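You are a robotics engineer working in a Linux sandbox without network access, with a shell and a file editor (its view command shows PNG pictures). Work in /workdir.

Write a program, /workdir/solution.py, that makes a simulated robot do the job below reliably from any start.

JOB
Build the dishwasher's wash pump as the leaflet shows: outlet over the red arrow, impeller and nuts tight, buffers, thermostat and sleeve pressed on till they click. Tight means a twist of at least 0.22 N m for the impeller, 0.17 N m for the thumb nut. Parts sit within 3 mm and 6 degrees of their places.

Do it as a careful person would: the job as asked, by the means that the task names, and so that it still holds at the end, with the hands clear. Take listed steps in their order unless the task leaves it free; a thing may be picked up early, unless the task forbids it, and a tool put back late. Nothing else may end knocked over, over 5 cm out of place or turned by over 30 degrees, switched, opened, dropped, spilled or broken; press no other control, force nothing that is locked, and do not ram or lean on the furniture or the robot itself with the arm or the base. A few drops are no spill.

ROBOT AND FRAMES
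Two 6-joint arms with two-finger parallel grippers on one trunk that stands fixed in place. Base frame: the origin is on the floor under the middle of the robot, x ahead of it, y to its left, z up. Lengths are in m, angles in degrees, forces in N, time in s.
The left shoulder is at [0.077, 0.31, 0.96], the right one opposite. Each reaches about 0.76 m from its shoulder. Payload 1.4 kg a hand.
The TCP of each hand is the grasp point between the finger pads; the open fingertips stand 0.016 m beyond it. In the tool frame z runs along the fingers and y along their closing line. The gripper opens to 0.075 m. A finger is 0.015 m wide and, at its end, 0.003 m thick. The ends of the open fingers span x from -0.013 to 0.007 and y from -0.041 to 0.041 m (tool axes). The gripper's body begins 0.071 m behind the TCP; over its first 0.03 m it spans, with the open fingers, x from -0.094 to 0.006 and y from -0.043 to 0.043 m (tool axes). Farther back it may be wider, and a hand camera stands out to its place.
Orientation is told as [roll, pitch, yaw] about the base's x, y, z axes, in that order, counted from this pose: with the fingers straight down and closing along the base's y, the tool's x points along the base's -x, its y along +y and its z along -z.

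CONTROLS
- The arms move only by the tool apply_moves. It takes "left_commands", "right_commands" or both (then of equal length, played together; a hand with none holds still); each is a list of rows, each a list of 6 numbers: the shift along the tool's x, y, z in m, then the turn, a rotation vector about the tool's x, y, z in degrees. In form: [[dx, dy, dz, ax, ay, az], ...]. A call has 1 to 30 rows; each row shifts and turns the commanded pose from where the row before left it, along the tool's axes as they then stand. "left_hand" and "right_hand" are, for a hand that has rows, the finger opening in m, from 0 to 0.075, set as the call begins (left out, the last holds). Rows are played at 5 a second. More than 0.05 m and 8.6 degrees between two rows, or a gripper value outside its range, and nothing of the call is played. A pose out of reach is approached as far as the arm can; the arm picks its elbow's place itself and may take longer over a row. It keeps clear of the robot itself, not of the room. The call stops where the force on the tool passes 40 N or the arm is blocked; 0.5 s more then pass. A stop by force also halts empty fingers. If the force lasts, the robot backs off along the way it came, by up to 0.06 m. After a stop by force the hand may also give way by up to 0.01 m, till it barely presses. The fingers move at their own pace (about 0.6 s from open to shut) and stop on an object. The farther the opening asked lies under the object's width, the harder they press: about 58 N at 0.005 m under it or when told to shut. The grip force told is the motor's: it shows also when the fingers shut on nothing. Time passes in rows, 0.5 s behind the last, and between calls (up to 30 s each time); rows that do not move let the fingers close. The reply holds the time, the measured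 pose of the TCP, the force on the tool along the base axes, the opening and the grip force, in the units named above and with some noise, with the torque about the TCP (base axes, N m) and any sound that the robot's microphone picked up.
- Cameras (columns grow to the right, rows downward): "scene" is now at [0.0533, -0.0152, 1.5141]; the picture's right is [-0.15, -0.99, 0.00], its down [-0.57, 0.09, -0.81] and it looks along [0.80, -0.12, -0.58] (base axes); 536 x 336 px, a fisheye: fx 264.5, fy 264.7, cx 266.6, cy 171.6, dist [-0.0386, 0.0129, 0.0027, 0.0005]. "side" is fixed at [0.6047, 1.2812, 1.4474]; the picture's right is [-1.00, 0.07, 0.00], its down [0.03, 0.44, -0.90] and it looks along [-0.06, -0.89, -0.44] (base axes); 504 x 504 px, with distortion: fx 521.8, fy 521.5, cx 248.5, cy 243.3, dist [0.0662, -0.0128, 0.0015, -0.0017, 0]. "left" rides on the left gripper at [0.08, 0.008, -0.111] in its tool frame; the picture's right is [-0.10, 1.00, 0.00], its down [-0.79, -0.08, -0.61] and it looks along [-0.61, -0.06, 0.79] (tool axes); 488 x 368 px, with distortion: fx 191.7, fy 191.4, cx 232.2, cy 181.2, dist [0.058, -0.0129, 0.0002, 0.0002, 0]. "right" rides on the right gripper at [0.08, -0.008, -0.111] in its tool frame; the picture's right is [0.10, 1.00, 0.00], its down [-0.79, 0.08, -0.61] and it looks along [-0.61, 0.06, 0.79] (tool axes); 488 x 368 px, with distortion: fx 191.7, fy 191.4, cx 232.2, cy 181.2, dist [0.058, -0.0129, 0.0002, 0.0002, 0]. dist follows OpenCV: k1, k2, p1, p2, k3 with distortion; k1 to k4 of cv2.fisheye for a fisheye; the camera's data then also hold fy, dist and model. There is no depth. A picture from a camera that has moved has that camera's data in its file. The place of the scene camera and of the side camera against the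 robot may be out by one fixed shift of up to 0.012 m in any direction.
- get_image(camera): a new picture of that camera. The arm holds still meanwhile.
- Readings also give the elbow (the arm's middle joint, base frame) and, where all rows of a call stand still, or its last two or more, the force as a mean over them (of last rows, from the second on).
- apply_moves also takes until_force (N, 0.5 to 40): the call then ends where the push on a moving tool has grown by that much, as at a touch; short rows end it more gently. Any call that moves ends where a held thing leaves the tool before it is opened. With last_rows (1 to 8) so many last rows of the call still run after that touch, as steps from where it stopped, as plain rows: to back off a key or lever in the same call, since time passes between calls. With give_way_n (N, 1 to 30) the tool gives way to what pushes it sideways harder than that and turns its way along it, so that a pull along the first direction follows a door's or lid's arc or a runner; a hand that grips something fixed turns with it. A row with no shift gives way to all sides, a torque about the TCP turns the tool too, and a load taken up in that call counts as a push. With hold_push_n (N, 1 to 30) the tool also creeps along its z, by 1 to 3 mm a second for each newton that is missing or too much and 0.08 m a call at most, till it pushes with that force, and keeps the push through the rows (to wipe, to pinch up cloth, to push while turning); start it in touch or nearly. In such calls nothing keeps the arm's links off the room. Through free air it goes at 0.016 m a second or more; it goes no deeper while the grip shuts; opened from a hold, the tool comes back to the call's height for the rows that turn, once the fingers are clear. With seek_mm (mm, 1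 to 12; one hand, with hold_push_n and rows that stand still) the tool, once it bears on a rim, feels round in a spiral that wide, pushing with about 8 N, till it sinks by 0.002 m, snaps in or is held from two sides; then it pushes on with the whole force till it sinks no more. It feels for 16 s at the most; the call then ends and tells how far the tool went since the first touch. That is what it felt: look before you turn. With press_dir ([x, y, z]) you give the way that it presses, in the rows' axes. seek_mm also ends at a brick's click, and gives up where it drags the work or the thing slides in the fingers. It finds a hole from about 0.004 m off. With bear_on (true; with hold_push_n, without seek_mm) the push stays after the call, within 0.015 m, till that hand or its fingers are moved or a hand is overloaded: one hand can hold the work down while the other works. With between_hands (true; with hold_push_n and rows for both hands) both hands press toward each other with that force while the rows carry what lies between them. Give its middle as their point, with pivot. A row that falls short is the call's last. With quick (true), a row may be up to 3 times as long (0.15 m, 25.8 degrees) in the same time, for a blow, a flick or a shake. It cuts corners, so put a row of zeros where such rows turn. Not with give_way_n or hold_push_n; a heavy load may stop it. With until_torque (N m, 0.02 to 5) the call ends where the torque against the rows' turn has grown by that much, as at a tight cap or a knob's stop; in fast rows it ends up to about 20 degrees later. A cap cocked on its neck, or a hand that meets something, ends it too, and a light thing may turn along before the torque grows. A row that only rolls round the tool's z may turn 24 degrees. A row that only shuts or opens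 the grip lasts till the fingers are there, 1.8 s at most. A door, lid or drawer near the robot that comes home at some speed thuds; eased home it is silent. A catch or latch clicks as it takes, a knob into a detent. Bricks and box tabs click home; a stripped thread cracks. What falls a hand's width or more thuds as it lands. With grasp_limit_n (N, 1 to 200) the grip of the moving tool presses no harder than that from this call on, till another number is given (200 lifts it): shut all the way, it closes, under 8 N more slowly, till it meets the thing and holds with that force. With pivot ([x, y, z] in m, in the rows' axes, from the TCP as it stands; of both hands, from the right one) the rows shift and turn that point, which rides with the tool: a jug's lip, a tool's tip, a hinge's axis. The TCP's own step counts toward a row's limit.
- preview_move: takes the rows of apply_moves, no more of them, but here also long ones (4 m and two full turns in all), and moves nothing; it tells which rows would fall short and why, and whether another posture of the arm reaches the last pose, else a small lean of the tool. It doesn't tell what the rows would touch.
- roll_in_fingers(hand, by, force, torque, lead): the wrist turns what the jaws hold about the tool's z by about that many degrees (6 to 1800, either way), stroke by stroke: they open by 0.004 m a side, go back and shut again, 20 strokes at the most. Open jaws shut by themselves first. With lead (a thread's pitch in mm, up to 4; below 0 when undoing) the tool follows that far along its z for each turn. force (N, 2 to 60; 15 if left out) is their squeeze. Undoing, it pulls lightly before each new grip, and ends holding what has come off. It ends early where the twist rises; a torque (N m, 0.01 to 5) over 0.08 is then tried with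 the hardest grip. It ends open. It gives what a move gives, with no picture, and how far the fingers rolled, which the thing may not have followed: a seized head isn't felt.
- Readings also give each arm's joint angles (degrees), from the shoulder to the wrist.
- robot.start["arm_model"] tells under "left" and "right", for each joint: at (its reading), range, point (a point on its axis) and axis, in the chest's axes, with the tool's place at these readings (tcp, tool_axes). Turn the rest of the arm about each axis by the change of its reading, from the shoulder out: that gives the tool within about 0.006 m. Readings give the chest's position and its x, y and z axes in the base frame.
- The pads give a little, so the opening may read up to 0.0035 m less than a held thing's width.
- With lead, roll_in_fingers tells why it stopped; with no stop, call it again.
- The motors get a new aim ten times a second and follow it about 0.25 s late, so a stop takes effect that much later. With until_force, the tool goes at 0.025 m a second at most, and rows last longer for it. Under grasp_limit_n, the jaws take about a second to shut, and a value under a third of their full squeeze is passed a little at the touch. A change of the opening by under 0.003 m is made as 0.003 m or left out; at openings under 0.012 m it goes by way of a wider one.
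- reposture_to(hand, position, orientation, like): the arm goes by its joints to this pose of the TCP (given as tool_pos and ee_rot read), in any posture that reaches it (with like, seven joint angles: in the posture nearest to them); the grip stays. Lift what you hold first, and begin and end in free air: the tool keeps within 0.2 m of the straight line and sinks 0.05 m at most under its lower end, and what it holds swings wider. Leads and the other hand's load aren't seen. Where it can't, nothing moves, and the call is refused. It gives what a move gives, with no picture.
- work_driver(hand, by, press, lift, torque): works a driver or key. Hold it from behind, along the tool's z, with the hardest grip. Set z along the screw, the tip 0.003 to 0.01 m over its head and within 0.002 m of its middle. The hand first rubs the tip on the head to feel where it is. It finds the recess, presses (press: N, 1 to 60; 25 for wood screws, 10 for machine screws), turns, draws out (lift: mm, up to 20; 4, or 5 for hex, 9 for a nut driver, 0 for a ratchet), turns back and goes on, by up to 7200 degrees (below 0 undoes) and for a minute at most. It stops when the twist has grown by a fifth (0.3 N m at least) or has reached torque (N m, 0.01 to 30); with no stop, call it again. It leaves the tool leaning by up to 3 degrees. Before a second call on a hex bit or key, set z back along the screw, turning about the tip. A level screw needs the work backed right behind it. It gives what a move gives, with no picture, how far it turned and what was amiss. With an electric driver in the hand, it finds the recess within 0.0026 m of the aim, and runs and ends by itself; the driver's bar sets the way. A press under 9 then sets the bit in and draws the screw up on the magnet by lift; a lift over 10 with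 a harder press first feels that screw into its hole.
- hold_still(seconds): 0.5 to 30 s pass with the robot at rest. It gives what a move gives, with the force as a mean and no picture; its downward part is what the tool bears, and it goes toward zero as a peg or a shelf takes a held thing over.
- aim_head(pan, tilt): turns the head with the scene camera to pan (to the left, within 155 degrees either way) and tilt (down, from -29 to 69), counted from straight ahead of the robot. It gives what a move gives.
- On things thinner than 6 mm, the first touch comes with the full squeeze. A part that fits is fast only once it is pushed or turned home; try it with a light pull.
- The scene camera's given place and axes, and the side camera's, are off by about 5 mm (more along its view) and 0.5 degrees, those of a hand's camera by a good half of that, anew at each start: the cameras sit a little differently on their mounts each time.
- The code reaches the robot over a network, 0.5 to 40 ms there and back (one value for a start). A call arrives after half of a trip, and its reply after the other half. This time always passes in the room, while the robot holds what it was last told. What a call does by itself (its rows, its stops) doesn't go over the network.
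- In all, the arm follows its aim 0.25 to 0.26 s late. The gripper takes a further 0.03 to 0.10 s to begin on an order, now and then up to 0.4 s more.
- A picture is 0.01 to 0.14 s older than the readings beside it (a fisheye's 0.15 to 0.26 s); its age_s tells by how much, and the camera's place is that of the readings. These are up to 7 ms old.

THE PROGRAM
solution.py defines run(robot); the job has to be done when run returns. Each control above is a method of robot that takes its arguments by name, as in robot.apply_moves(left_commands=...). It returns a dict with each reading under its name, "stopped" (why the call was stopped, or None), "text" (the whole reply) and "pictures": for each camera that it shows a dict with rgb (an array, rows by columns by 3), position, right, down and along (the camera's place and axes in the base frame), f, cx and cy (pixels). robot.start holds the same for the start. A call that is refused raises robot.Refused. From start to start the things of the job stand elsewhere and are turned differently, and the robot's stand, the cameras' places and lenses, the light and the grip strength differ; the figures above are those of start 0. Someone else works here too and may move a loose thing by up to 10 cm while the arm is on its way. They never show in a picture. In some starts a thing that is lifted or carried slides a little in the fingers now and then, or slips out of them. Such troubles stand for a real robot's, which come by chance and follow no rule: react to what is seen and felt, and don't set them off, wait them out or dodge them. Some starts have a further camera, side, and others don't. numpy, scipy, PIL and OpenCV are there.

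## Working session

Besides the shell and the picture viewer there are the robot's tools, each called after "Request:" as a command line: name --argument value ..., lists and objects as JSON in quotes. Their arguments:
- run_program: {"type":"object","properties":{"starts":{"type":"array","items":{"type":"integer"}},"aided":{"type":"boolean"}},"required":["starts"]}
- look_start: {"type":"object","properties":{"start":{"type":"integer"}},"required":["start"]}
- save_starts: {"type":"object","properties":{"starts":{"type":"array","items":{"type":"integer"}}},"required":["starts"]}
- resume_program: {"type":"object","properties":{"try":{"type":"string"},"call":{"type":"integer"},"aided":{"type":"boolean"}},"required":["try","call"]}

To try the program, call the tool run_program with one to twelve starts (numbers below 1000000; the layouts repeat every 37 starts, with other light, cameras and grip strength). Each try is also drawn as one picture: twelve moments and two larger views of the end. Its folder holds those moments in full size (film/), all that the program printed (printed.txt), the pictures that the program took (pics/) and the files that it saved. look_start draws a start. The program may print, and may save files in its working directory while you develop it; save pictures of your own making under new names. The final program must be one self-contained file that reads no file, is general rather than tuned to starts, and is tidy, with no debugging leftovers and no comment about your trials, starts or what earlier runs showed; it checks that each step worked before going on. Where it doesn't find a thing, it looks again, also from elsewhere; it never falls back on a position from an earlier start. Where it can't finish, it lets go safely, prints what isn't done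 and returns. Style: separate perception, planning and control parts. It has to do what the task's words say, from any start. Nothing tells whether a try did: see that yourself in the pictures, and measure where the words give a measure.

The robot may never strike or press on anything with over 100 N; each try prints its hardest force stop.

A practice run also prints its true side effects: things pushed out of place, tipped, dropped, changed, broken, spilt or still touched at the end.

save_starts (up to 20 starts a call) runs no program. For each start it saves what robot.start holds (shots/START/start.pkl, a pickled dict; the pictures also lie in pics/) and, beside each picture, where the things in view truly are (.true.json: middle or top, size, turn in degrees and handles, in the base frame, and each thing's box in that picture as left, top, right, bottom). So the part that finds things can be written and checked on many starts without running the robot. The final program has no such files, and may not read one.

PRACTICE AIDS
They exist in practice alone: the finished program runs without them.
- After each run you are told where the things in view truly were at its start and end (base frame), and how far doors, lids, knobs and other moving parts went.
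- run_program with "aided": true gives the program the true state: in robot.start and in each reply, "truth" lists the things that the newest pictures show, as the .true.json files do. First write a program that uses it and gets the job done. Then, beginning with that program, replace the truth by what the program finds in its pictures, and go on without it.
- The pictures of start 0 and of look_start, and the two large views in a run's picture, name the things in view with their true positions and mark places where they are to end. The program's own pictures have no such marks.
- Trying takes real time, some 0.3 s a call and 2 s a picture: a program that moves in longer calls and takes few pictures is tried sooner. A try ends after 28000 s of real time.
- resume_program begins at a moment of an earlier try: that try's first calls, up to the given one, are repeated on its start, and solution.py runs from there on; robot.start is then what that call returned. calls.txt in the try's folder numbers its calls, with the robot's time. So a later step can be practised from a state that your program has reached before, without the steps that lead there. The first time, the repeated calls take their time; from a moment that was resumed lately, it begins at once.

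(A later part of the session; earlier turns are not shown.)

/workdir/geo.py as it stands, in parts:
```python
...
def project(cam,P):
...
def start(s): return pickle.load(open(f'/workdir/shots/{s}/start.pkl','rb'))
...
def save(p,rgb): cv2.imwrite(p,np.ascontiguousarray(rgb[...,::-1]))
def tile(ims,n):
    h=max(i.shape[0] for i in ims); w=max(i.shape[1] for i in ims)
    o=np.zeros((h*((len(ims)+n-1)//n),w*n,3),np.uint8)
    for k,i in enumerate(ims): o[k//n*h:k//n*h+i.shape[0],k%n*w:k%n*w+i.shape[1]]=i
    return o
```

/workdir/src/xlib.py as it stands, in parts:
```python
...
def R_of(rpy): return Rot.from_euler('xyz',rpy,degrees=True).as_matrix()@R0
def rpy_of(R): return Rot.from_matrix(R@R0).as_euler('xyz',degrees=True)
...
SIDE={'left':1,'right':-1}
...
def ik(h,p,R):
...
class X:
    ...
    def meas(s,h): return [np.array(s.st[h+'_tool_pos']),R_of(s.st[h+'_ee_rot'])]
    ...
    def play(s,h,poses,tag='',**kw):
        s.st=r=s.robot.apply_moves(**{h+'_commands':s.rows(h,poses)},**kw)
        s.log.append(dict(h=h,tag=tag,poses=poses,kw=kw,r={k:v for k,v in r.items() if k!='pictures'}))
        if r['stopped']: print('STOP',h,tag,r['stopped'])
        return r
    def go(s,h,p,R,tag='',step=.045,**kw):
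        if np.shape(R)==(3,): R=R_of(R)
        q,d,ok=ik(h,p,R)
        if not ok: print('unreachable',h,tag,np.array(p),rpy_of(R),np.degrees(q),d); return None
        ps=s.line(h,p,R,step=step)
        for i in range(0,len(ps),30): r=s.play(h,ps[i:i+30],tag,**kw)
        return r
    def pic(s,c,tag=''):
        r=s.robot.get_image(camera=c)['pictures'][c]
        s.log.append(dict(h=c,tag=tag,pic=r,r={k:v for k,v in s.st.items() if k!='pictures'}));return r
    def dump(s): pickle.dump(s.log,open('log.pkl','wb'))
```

```bash
cd /workdir; cat > x3.py <<'E'
def run(robot):
    x=X(robot)
    def opn(h,w): x.play(h,[tuple(x.cmd[h])]*3,'grip',**{h+'_hand':w})
    x.go('left',[.25,.62,1.0],[0,-20,45]);x.go('right',[.25,-.62,1.0],[0,-20,-45])
    for pan,tilt in((0,62),(35,62),(-35,62)):
        x.st=robot.aim_head(pan=pan,tilt=tilt);x.st=robot.hold_still(seconds=.5);x.pic('scene','head')
    for h,s in SIDE.items():
        x.go(h,[.42,s*.6,.88],[0,-10,s*30])
        for w in (.075,.05,.025,.012,.005,0.): opn(h,w);x.pic(h,'finger')
        opn(h,.075)
    x.go('right',[.33,-.3,.95],[0,0,0]);x.go('left',[.35,.3,1.05],[0,-30,-40])
    R=R_of([0,-55,-90]);x.go('left',np.array([.35,.21,1.09])-R@[.08,0,-.111],R)
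    for w in (.075,.02):
        opn('right',w)
        for yaw in ((0,45,90,135) if w>.05 else (135,90,45,0,-40)):
            if x.go('right',[.33,-.07,.92],[0,0,yaw]): x.pic('left','gripper')
    x.go('left',[.35,.35,1.0],[0,-20,-20])
    h='right'
    x.go(h,[.36,-.08,.93],[0,-25,0]);opn(h,.04)
    x.go(h,[.42,-.082,.88],[0,-25,0]);x.go(h,[.421,-.082,.815],[0,-25,0],step=.01);x.pic(h,'shaft')
    opn(h,0.);print(x.st['right_grip_width'])
    p,R=x.cmd[h]
    for k in range(10):
        p=p+[-.01,0,0];r=x.go(h,p,R,'pull',step=.005);print('pull',(np.array(r[h+'_tool_pos'])-p)*1000,r[h+'_ee_rot'],r[h+'_ft_force'])
    x.pic(h,'pulled')
    x.go(h,x.meas(h)[0],R);opn(h,.03);x.go(h,x.cmd[h][0]+[0,0,.1],R);opn(h,0.)
    for pos,rpy in(([.40,-.57,.775],[0,-25,-30]),([.58,-.57,.775],[0,-40,-25])):
        x.go(h,np.add(pos,[0,0,.12]),rpy);x.go(h,pos,rpy,step=.02);p,R=x.cmd[h]
        for k in range(12):
            p=p+[0,0,-.006];r=x.go(h,p,R,'press',step=.003)
            print('press',p[2].round(3),r[h+'_tool_pos'],r[h+'_ee_rot'],r[h+'_ft_force'],r[h+'_torque'],np.degrees(ik(h,*x.meas(h))[0]-ik(h,p,R)[0]).round(1))
            if r['stopped']: print(r['text']);x.cmd[h]=x.meas(h);break
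        x.go(h,np.add(pos,[0,0,.12]),rpy)
    x.dump()
E
cat src/xlib.py x3.py > solution.py
```

```text
(no output)
```

Request:
run_program --starts '[1]'

```text
start 1: the program ran to its end; ended at 114 s after 114 calls; force stops 0; side effects: none; picture: runs/006_start1/film.png
truly, at the start (base frame, m): wash motor middle [0.42, -0.08, 0.804], turned -90.0 degrees; slinger ring middle [0.295, 0.3, 0.748], turned -90.0 degrees; seal plate middle [0.498, 0.265, 0.751], turned -90.0 degrees; seal seat middle [0.295, 0.25, 0.75], turned -90.0 degrees; spring seal middle [0.295, 0.198, 0.751], turned -90.0 degrees; housing gasket middle [0.508, 0.138, 0.754], turned -90.0 degrees; heater tube middle [0.373, 0.28, 0.758], turned -90.0 degrees; guide ring middle [0.388, 0.175, 0.754], turned -90.0 degrees; pump housing middle [0.498, -0.328, 0.781], turned -90.0 degrees; clamp ring middle [0.438, -0.455, 0.75], turned -90.0 degrees; motor capacitor middle [0.368, -0.282, 0.774], turned -90.0 degrees; impeller middle [0.308, 0.13, 0.752], turned -90.0 degrees; thumb nut middle [0.295, -0.3, 0.751], turned -90.0 degrees; thumb nut middle [0.239, -0.391, 0.747], turned -46.0 degrees; thumb nut middle [0.289, -0.466, 0.751], turned -62.0 degrees; thermostat middle [0.303, -0.357, 0.751], turned 90.0 degrees
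truly, at the end (base frame, m): wash motor middle [0.358, -0.051, 0.804], turned -81.0 degrees; slinger ring middle [0.295, 0.3, 0.748], turned -90.0 degrees; seal plate middle [0.498, 0.265, 0.751], turned -90.0 degrees; seal seat middle [0.295, 0.25, 0.75], turned -90.0 degrees; spring seal middle [0.295, 0.198, 0.751], turned -90.0 degrees; housing gasket middle [0.508, 0.138, 0.754], turned -90.0 degrees; heater tube middle [0.373, 0.28, 0.758], turned -90.0 degrees; guide ring middle [0.388, 0.175, 0.754], turned -90.0 degrees; pump housing middle [0.498, -0.328, 0.781], turned -90.0 degrees; clamp ring middle [0.438, -0.455, 0.75], turned -90.0 degrees; motor capacitor middle [0.368, -0.282, 0.774], turned -90.0 degrees; impeller middle [0.308, 0.13, 0.752], turned -90.0 degrees; thumb nut middle [0.295, -0.3, 0.751], turned -90.0 degrees; thumb nut middle [0.239, -0.391, 0.747], turned -46.0 degrees; thumb nut middle [0.289, -0.466, 0.751], turned -62.0 degrees; thermostat middle [0.303, -0.357, 0.751], turned 90.0 degrees
0.182, -0.2972, 0.9108] [1.3, -25.6, -59.4] [0.2, 1.3, 1.5] [-0.02, -0.09, -0.03] [ 54.7 -84.1  39.2  61.2 -28.1 -81.1]
press 0.733 [0.1819, -0.2972, 0.9108] [1.3, -25.6, -59.4] [0.7, 1.1, 1.4] [0.02, -0.08, -0.02] [ 54.7 -85.1  39.1  62.3 -28.1 -81.1]
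press 0.727 [0.1819, -0.2972, 0.9107] [1.2, -25.5, -59.4] [0.7, 2.2, 1.1] [0.01, -0.05, -0.04] [ 54.6 -85.9  39.   63.3 -28.  -81.1]
press 0.721 [0.1818, -0.2973, 0.9107] [1.2, -25.5, -59.4] [0.1, 1.1, 0.2] [0.0, -0.11, 0.0] [ 54.5 -86.9  39.   64.2 -28.  -81. ]
press 0.715 [0.1819, -0.2973, 0.9108] [1.2, -25.5, -59.4] [-0.4, 1.4, 0.6] [-0.01, -0.08, 0.0] [ 54.5 -87.9  39.   65.2 -28.  -81. ]
press 0.709 [0.1818, -0.2973, 0.9108] [1.2, -25.5, -59.4] [-0.6, 1.5, 0.7] [-0.04, -0.08, -0.04] [ 54.5 -88.9  39.1  66.2 -28.  -81. ]
press 0.703 [0.1817, -0.2974, 0.9107] [1.2, -25.5, -59.4] [0.1, 0.7, 0.4] [-0.03, -0.08, -0.07] [ 54.5 -90.   39.2  67.1 -28.  -81. ]
press 0.769 [0.3387, -0.3824, 0.8849] [0.8, -39.8, -53.9] [-0.4, 0.5, 1.7] [-0.01, 0.06, 0.0] [ 21.7 -67.7  66.5  11.3 -29.5 -42.1]
press 0.763 [0.3388, -0.382, 0.8786] [0.8, -39.8, -53.8] [-0.7, 0.4, 1.8] [0.06, 0.05, 0.05] [ 21.7 -67.7  67.4  10.4 -29.5 -42.1]
press 0.757 [0.3381, -0.3818, 0.8725] [0.7, -39.7, -53.7] [-1.0, 0.0, 0.9] [0.04, 0.04, 0.05] [ 21.8 -67.7  68.3   9.6 -29.4 -42.1]
press 0.751 [0.3384, -0.3827, 0.8667] [0.8, -39.9, -53.9] [-0.7, 0.3, 1.7] [0.06, 0.06, -0.03] [ 21.6 -67.6  69.2   8.4 -29.5 -42. ]
press 0.745 [0.3386, -0.3822, 0.8607] [0.7, -39.8, -53.8] [-0.2, -0.2, 1.5] [0.06, 0.02, -0.02] [ 21.7 -67.3  69.9   7.6 -29.5 -42.1]
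press 0.739 [0.3388, -0.382, 0.8551] [0.7, -39.8, -53.7] [0.3, -0.4, 1.3] [0.02, 0.09, 0.01] [ 21.8 -67.1  70.6   6.7 -29.5 -42.1]
press 0.733 [0.3387, -0.3822, 0.8487] [0.7, -39.8, -53.8] [0.4, -0.7, 1.8] [0.05, 0.06, 0.02] [ 21.7 -66.8  71.5   5.5 -29.5 -42.1]
press 0.727 [0.3385, -0.3832, 0.8428] [0.7, -39.8, -53.9] [0.6, 0.7, 2.1] [0.03, 0.05, -0.02] [ 21.5 -66.5  72.4   4.3 -29.5 -42. ]
press 0.721 [0.3382, -0.3821, 0.8375] [0.6, -39.8, -53.7] [-0.2, 0.3, 2.5] [0.0, 0.07, 0.01] [ 21.8 -66.4  73.2   3.5 -29.6 -42.1]
press 0.715 [0.3384, -0.3825, 0.831] [0.6, -39.8, -53.7] [0.4, 0.5, 1.2] [0.05, 0.07, -0.02] [ 21.7 -65.9  74.1   2.1 -29.5 -42. ]
press 0.709 [0.3377, -0.382, 0.8244] [0.5, -39.7, -53.6] [0.0, -0.1, 1.9] [0.06, 0.07, 0.04] [ 21.8 -65.5  75.    0.8 -29.5 -42.1]
press 0.703 [0.3383, -0.3825, 0.8189] [0.6, -39.8, -53.7] [1.0, -0.5, 1.1] [0.02, 0.09, 0.01] [ 21.7 -65.1  75.8  -0.5 -29.5 -42. ]
```

```bash
cd /workdir; head -16 runs/006_start1/printed.txt | cut -c1-220; python3 -c "
from geo import *
exec(open('src/xlib.py').read())
L=pickle.load(open('runs/006_start1/log.pkl','rb'))
for l in L:
    if 'poses' in l and l['h']=='right' and l['tag']=='':
        h='right';p,R=l['poses'][-1];print(p,rpy_of(R).round(),l['r'][h+'_tool_pos'],l['r'][h+'_ee_rot'],[k for k in l['r'] if k not in L[0]['r']], l['r']['text'].split('head pan')[1][25:300])
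P=[l for l in L if 'pic' in l]
ims=[l['pic']['rgb'][::-1,::-1] for l in P if l['tag'] in('gripper','shaft','pulled')]
save('v/a.png',tile([(255*(i/255.)**.6).astype(np.uint8) for i in ims],4))
"
```

```text
0.0053
pull [-18.7 -52.1   5.4] [1.6, -25.6, -43.0] [7.7, 0.4, 1.6]
pull [ -9.8 -51.4   5.7] [1.6, -27.3, -44.2] [10.6, -0.3, -0.7]
pull [ -0.7 -50.9   5.7] [1.6, -28.9, -45.0] [10.7, -0.5, 0.6]
pull [  8.  -50.8   6.1] [1.6, -30.7, -45.7] [12.8, -1.8, 0.2]
pull [ 14.1 -50.3   5.4] [0.9, -32.5, -45.5] [12.7, -4.6, 0.1]
pull [ 18.5 -48.6   5.2] [0.3, -33.9, -45.7] [10.9, -5.9, -0.6]
pull [ 22.5 -46.    5.4] [0.0, -34.9, -46.0] [11.7, -7.7, -1.0]
pull [ 25.9 -43.    5.7] [-0.4, -35.8, -45.8] [12.5, -7.8, -0.2]
pull [ 29.4 -39.    5.7] [-0.9, -36.3, -45.4] [13.2, -8.4, 0.0]
pull [ 31.7 -34.3   6. ] [-1.5, -36.7, -44.7] [12.1, -8.4, 0.2]
press 0.769 [0.1823, -0.297, 0.9111] [1.4, -25.6, -59.4] [-0.5, 1.6, 0.1] [-0.02, -0.08, -0.01] [ 54.7 -79.7  39.9  56.  -28.1 -81.1]
press 0.763 [0.1822, -0.2971, 0.9111] [1.3, -25.6, -59.4] [1.0, 2.4, 0.4] [0.0, -0.07, -0.05] [ 54.7 -80.5  39.6  57.1 -28.1 -81.1]
press 0.757 [0.1822, -0.2971, 0.911] [1.3, -25.6, -59.4] [0.5, 2.4, 0.6] [0.01, -0.03, -0.03] [ 54.7 -81.3  39.5  58.1 -28.1 -81.1]
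press 0.751 [0.1821, -0.2971, 0.9109] [1.3, -25.6, -59.4] [0.3, 1.5, 1.1] [0.02, -0.03, 0.01] [ 54.7 -82.2  39.3  59.2 -28.1 -81.2]
press 0.745 [0.182, -0.2972, 0.9109] [1.3, -25.6, -59.4] [0.7, 1.7, 0.5] [0.0, -0.06, 0.0] [ 54.7 -83.2  39.2  60.2 -28.1 -81.1]
[ 0.25 -0.62  1.  ] [  0. -20. -45.] [0.248, -0.6151, 0.9991] [-0.4, -19.4, -44.4] ["right joints allow a turn about the tool's z of"] 
[ 0.42 -0.6   0.88] [ -0. -10. -30.] [0.4189, -0.5991, 0.8813] [0.1, -10.3, -29.7] ["right joints allow a turn about the tool's z of"] 
[ 0.33 -0.3   0.95] [-0.  0. -0.] [0.3345, -0.3008, 0.9481] [0.3, -0.3, 0.2] ["right joints allow a turn about the tool's z of"] 
[ 0.33 -0.07  0.92] [-0.  0. -0.] [0.3292, -0.0715, 0.9218] [0.6, -0.2, 0.2] ["right joints allow a turn about the tool's z of"] 
[ 0.33 -0.07  0.92] [ 0.  0. 45.] [0.3303, -0.0714, 0.9216] [0.2, -0.3, 44.0] ["right joints allow a turn about the tool's z of"] 
[ 0.33 -0.07  0.92] [ 0.  0. 90.] [0.3317, -0.0711, 0.9191] [0.2, 0.1, 66.2] ['right hand out of reach, approached as far as the arm can', "right joints allow a turn about the tool's z of"] 
[ 0.33 -0.07  0.92] [  0.   0. 135.] [0.3316, -0.0711, 0.919] [0.2, 0.1, 66.2] ['right hand out of reach, approached as far as the arm can', "right joints allow a turn about the tool's z of"] 
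[ 0.33 -0.07  0.92] [  0.   0. 135.] [0.3313, -0.0707, 0.919] [0.2, 0.1, 66.5] ['left_mean force', 'right_mean force', "right joints allow a turn about the tool's z of"] 
[ 0.33 -0.07  0.92] [ 0.  0. 90.] [0.3289, -0.0677, 0.9214] [0.2, -0.1, 22.9] ["right joints allow a turn about the tool's z of"] 
[ 0.33 -0.07  0.92] [ 0.  0. 45.] [0.3281, -0.0671, 0.9176] [-0.7, 0.5, -22.2] ["right joints allow a turn about the tool's z of"] 
[ 0.33 -0.07  0.92] [-0.  0.  0.] [0.3286, -0.0682, 0.9183] [-0.5, 0.0, -67.3] ["right joints allow a turn about the tool's z of"] 
[ 0.33 -0.07  0.92] [  0.   0. -40.] [0.3307, -0.0702, 0.9186] [-0.6, -0.2, -83.3] ['right hand out of reach, approached as far as the arm can', "right joints allow a turn about the tool's z of"] 
[ 0.36 -0.08  0.93] [  0. -25.  -0.] [0.3447, -0.0996, 0.9297] [-0.3, -24.3, -44.4] ["right joints allow a turn about the tool's z of"] 
[ 0.42  -0.082  0.88 ] [  0. -25.   0.] [0.3888, -0.1393, 0.886] [0.8, -25.4, -44.5] ["right joints allow a turn about the tool's z of"] 
[ 0.421 -0.082  0.815] [  0. -25.   0.] [0.3901, -0.1397, 0.8207] [0.7, -25.4, -44.4] ["right joints allow a turn about the tool's z of"] 
[ 0.3527 -0.1163  0.821 ] [  0. -25.   0.] [0.3371, -0.1111, 0.8228] [2.3, -29.0, -41.1] ["right joints allow a turn about the tool's z of"] 
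[ 0.3527 -0.1163  0.921 ] [  0. -25.   0.] [0.3126, -0.1199, 0.9163] [-0.8, -24.6, -42.9] ["right joints allow a turn about the tool's z of"] 
[ 0.4   -0.57   0.895] [  0. -25. -30.] [0.1823, -0.297, 0.9112] [1.4, -25.6, -59.3] ['right hand out of reach, approached as far as the arm can', "right joints allow a turn about the tool's z of"] 
[ 0.4   -0.57   0.775] [  0. -25. -30.] [0.1824, -0.297, 0.9112] [1.4, -25.6, -59.4] ['right hand out of reach, approached as far as the arm can', "right joints allow a turn about the tool's z of"] 
[ 0.4   -0.57   0.895] [  0. -25. -30.] [0.178, -0.2999, 1.0058] [0.1, -25.3, -58.8] ['right hand out of reach, approached as far as the arm can', "right joints allow a turn about the tool's z of"] 
[ 0.58  -0.57   0.895] [  0. -40. -25.] [0.3321, -0.3812, 1.0051] [0.1, -39.1, -53.4] ["right joints allow a turn about the tool's z of"] 
[ 0.58  -0.57   0.775] [  0. -40. -25.] [0.3388, -0.3823, 0.8914] [0.9, -39.8, -53.9] ["right joints allow a turn about the tool's z of"] 
[ 0.58  -0.57   0.895] [  0. -40. -25.] [0.3357, -0.3826, 1.0025] [-0.3, -39.2, -53.3] ["right joints allow a turn about the tool's z of"] 
```

View /workdir/v/a.png

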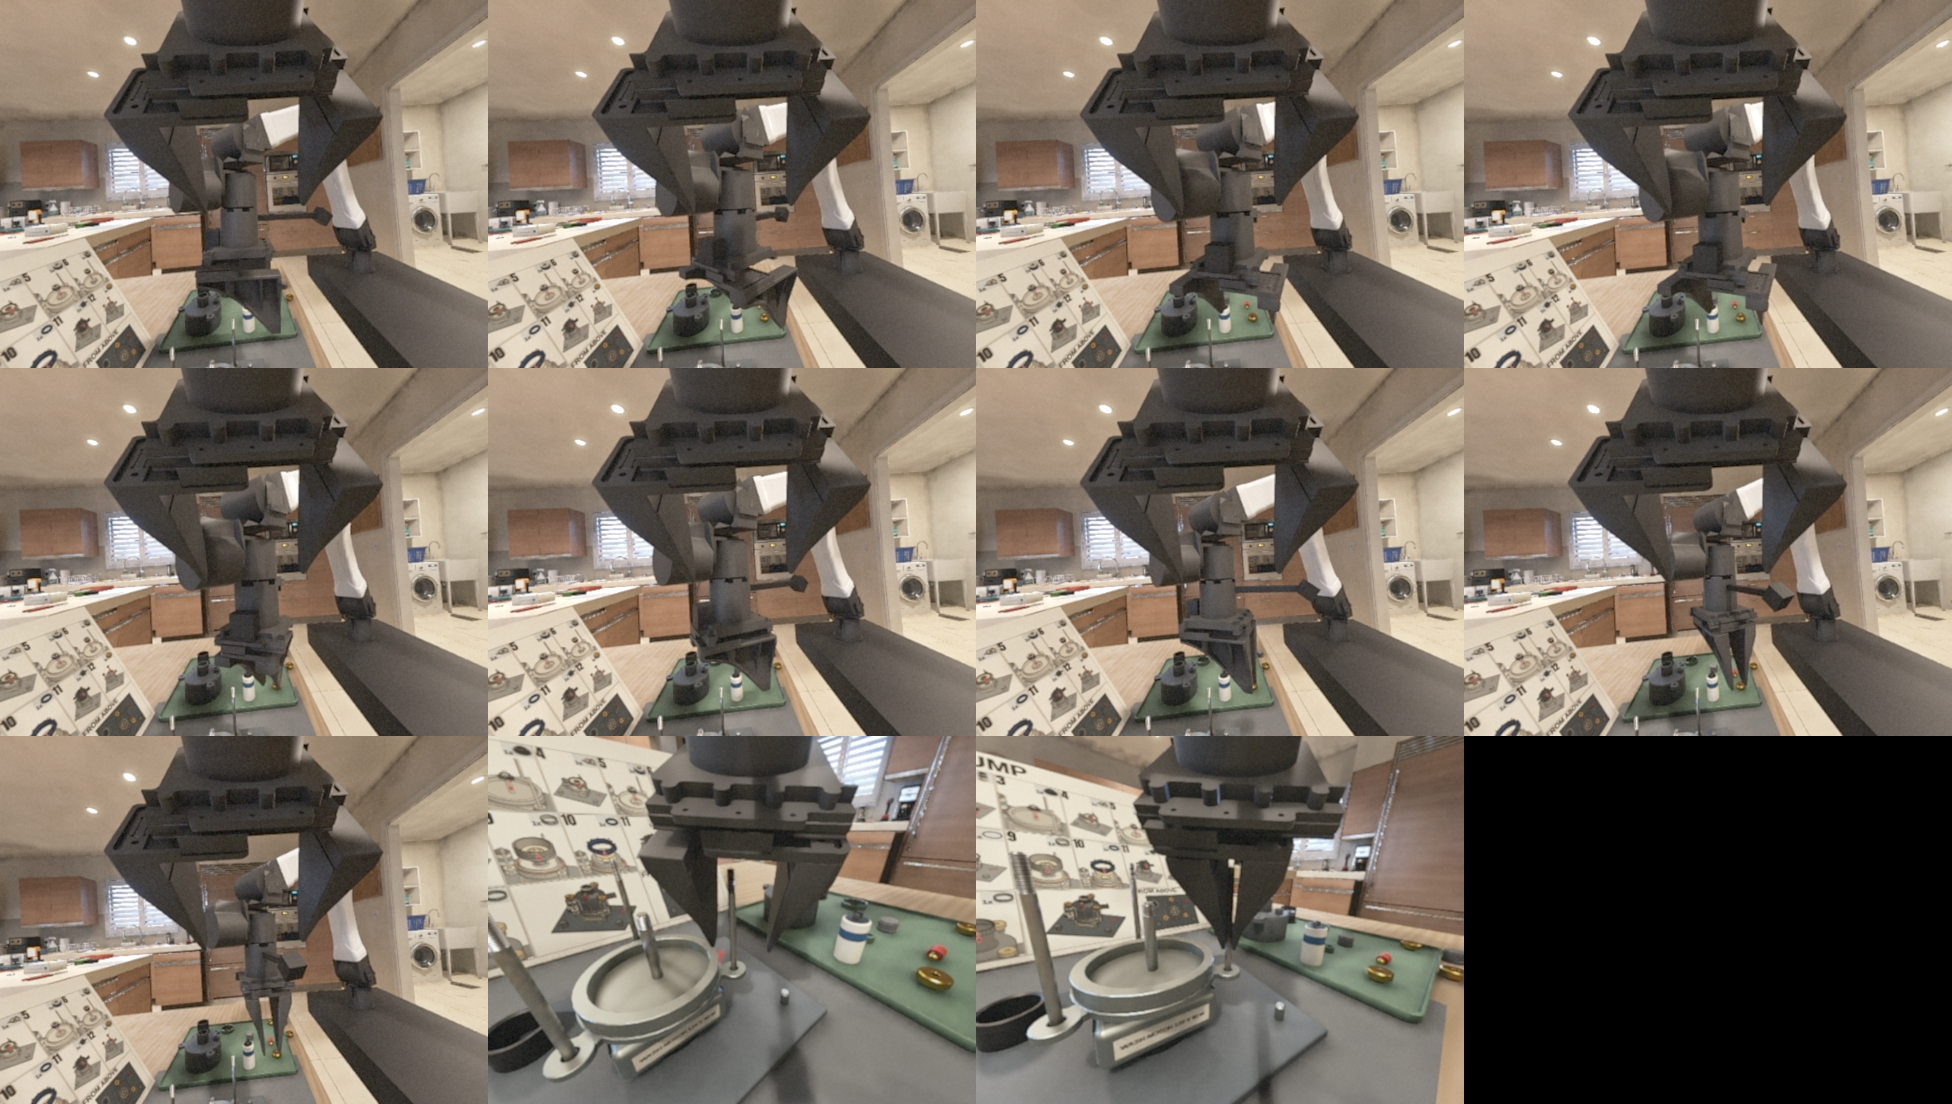

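```bash
cd /workdir; cat > g1.py <<'E'
from dimfit import *
L=pickle.load(open('runs/006_start1/log.pkl','rb'));P=[l for l in L if 'pic' in l]
G=[l for l in P if l['tag']=='gripper'];F=[l for l in P if l['tag']=='finger']
def z(im,box,f,g=.5):
    x0,y0,x1,y1=box;im=cv2.resize((255*(im[::-1,::-1][y0:y1,x0:x1]/255.)**g).astype(np.uint8),None,fx=f,fy=f,interpolation=cv2.INTER_CUBIC);return im
ims=[]
for i in (0,6,7,8):
    l=G[i];im=z(l['pic']['rgb'],(185,180,345,345),3)
    p=np.array(l['r']['right_tool_pos']);R=R_of(l['r']['right_ee_rot']);w=l['r']['right_grip_width']/2
    for t in ([0,-w,.016],[0,w,.016],[0,0,0],[.006,-.043,-.071],[.006,.043,-.071],[-.094,-.043,-.071],[-.094,.043,-.071],[.08,-.008,-.111],[-.044,0,-.166]):
        u=(np.array([487,367])-project(l['pic'],p+R@t+[-.012,-.006,.010])-[185,180]+.5)*3-.5;cv2.circle(im,(int(u[0]),int(u[1])),3,(255,0,255),-1)
    ims.append(im)
a=tile(ims,4)
b=tile([z(F[i]['pic']['rgb'],(90,0,410,240),2) for i in (0,2,5)],3)
save('v/a.png',tile([a,b],1))
print([l['r'][l['h']+'_grip_width'] for l in F])
E
python3 g1.py
```

```text
[0.075, 0.05, 0.025, 0.0121, 0.006, 0.0, 0.075, 0.05, 0.025, 0.0121, 0.006, 0.0]
```

View /workdir/v/a.png

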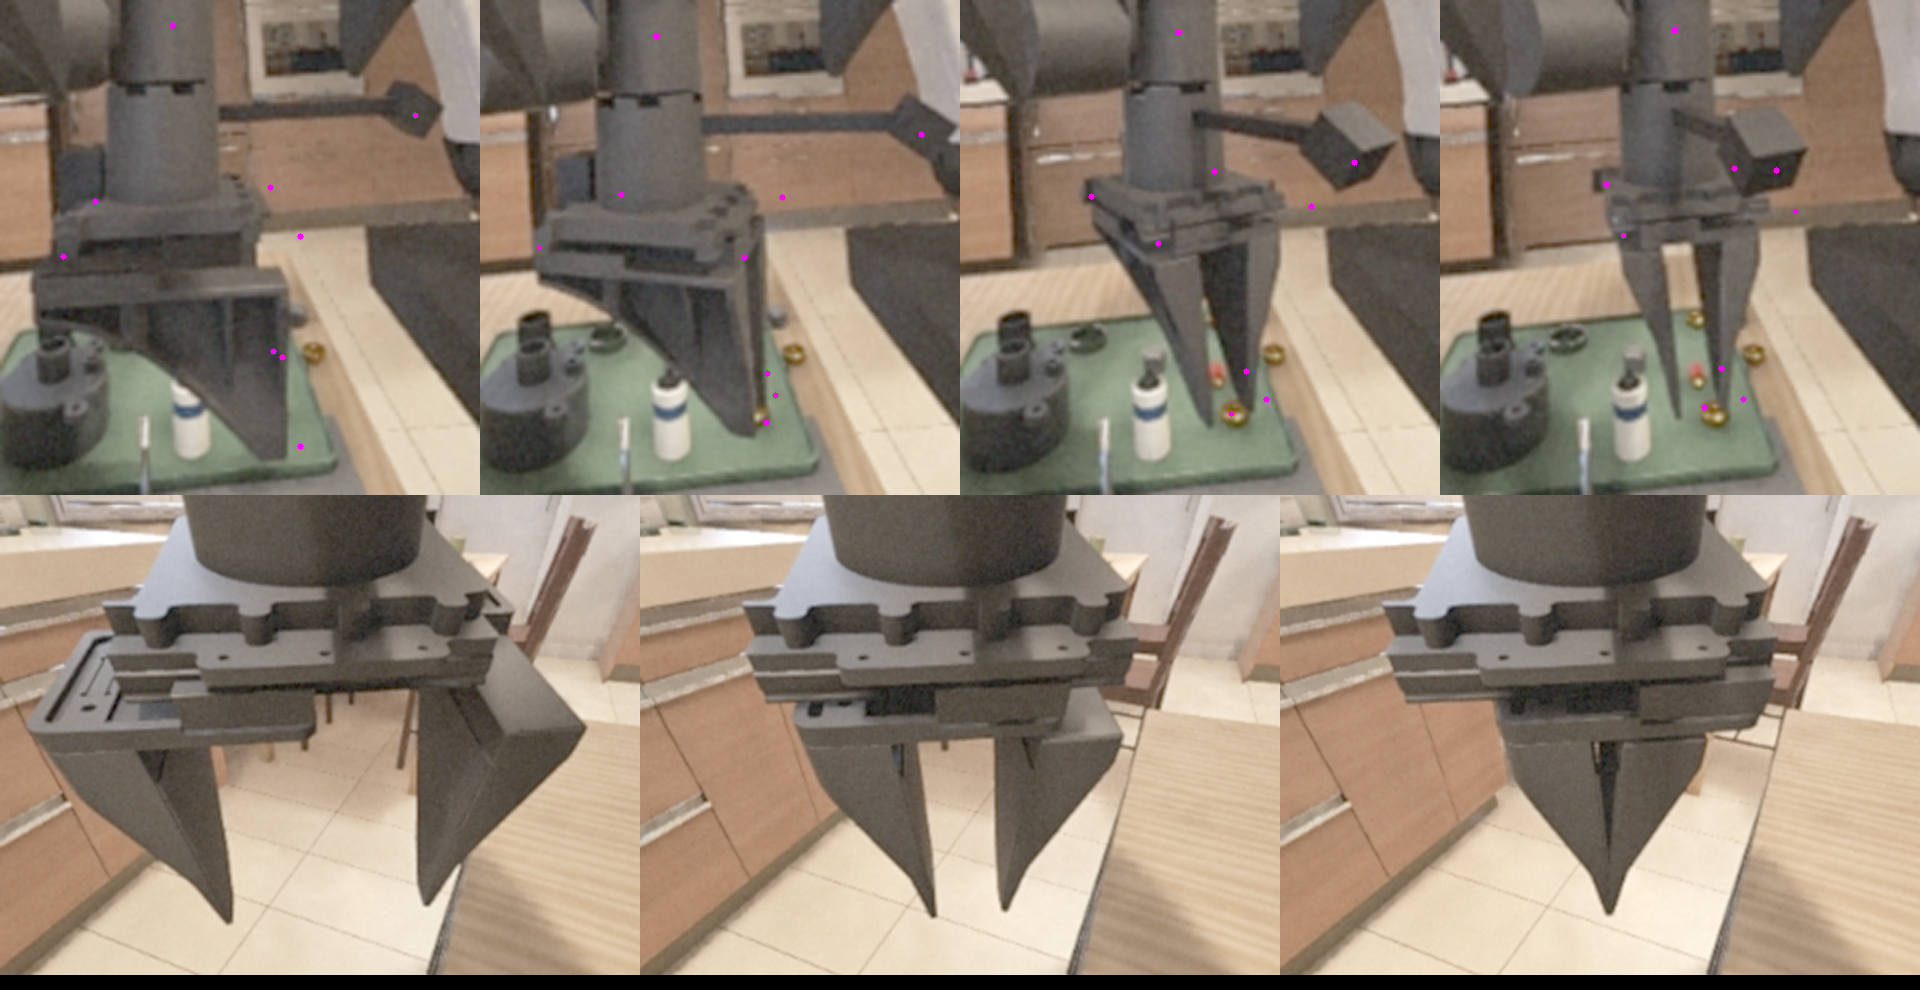

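```bash
cd /workdir; cat > g2.py <<'E'
from dimfit import *
from scipy.optimize import least_squares
L=pickle.load(open('runs/006_start1/log.pkl','rb'));P=[l for l in L if 'pic' in l]
G=[l for l in P if l['tag']=='gripper'];F=[l for l in P if l['tag']=='finger']
l=G[0];p=np.array(l['r']['right_tool_pos']);R=R_of(l['r']['right_ee_rot'])
px=lambda u:np.array([487,367])-((np.array(u)+.5)/3-.5+[185,180])
sh=least_squares(lambda s:np.r_[project(l['pic'],p+R@[.006,.039,.016]+s)-px((286,458)),s[1]*1e3+6],[0,0,0]).x;print(sh)
for u,y in(((255,458),.039),((205,385),.039),((170,360),.039),((140,345),.039),((90,328),.039),((40,320),.039),((36,270),.06),((287,270),.06),((287,295),.06),((108,200),0),((218,200),0),((400,80),-.008),((443,105),-.008),((425,135),-.008),((382,108),-.008),((300,110),0),((60,150),-.03),((0,95),0)):
    r=least_squares(lambda t:project(l['pic'],p+sh+R@[t[0],y,t[1]])-px(u),[0,0]).x;print(u,(r*1000).round(1))
# own camera: stereo from the finger's travel
def own(i,t):
    l=F[i];p=np.array(l['r']['left_tool_pos']);R=R_of(l['r']['left_ee_rot']);return project(l['pic'],p+R@t)
px=lambda u,o:np.array([487,367])-((np.array(u)-o+.5)/2-.5+[90,0])
for name,s,a,b in(('tipA',1,(231,923),(934,916)),('tipB',-1,(426,906),(1004,911)),('cornerA',1,(28,727),(795,715)),('cornerB',-1,(586,727),(1121,735)),('kneeA',1,(190,866),(908,860)),('kneeB',-1,(462,862),(1035,865)),('inA',1,(210,746),(915,742)),('inB',-1,(416,690),(996,742))):
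    r=least_squares(lambda t:np.r_[own(0,t+[0,s*.0375,0])-px(a,[0,495]),own(2,t+[0,s*.0125,0])-px(b,[640,495])],np.zeros(3));print(name,(r.x*1000).round(1),r.fun.round(1))
E
python3 g2.py; python3 -c "
from geo import *
ims=[]
for s in (0,2,3,7,12,15,20,29):
  for h in ('left','right'):
    ims.append(start(s)['pictures'][h]['rgb'][::-1,::-1][130:368,80:420])
save('v/a.png',tile(ims,4))"
```

```text
[ 0.0007 -0.006   0.0071]
(255, 458) [-6.9 14.8]
(205, 385) [-25.9 -15.5]
(170, 360) [-39.9 -26.7]
(140, 345) [-52.1 -33.9]
(90, 328) [-72.6 -42.6]
(40, 320) [-93.  -47.9]
(36, 270) [-88.2 -75.6]
(287, 270) [  9.3 -67.1]
(287, 295) [  8.6 -57.7]
(108, 200) [-68.2 -84.7]
(218, 200) [-13.8 -80.3]
(400, 80) [  86.4 -133.1]
(443, 105) [ 107.9 -118.6]
(425, 135) [  97.  -103.7]
(382, 108) [  75.6 -119.1]
(300, 110) [  30.9 -122. ]
(60, 150) [ -97.1 -106.2]
(0, 95) [-118.2 -140.2]
tipA [ 1.4  1.9 22.3] [ 0.   0.4 -0.  -0.4]
tipB [ 3.  -1.1 19.8] [-0. -0.  0.  0.]
cornerA [  2.   24.9 -65.4] [ 0.1  1.9 -0.1 -2. ]
cornerB [  3.9 -23.1 -58.4] [-0.  -0.1  0.   0.1]
kneeA [  0.3   7.8 -13.3] [ 0.  0. -0. -0.]
kneeB [ -3.4 -12.2   0.1] [ 0.   0.5 -0.  -0.5]
inA [-51.6   3.8 -22.2] [ 0.   0.2 -0.  -0.2]
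inB [-57.3  -3.1 -27.3] [ -0.7 -12.1   0.7  12. ]
```

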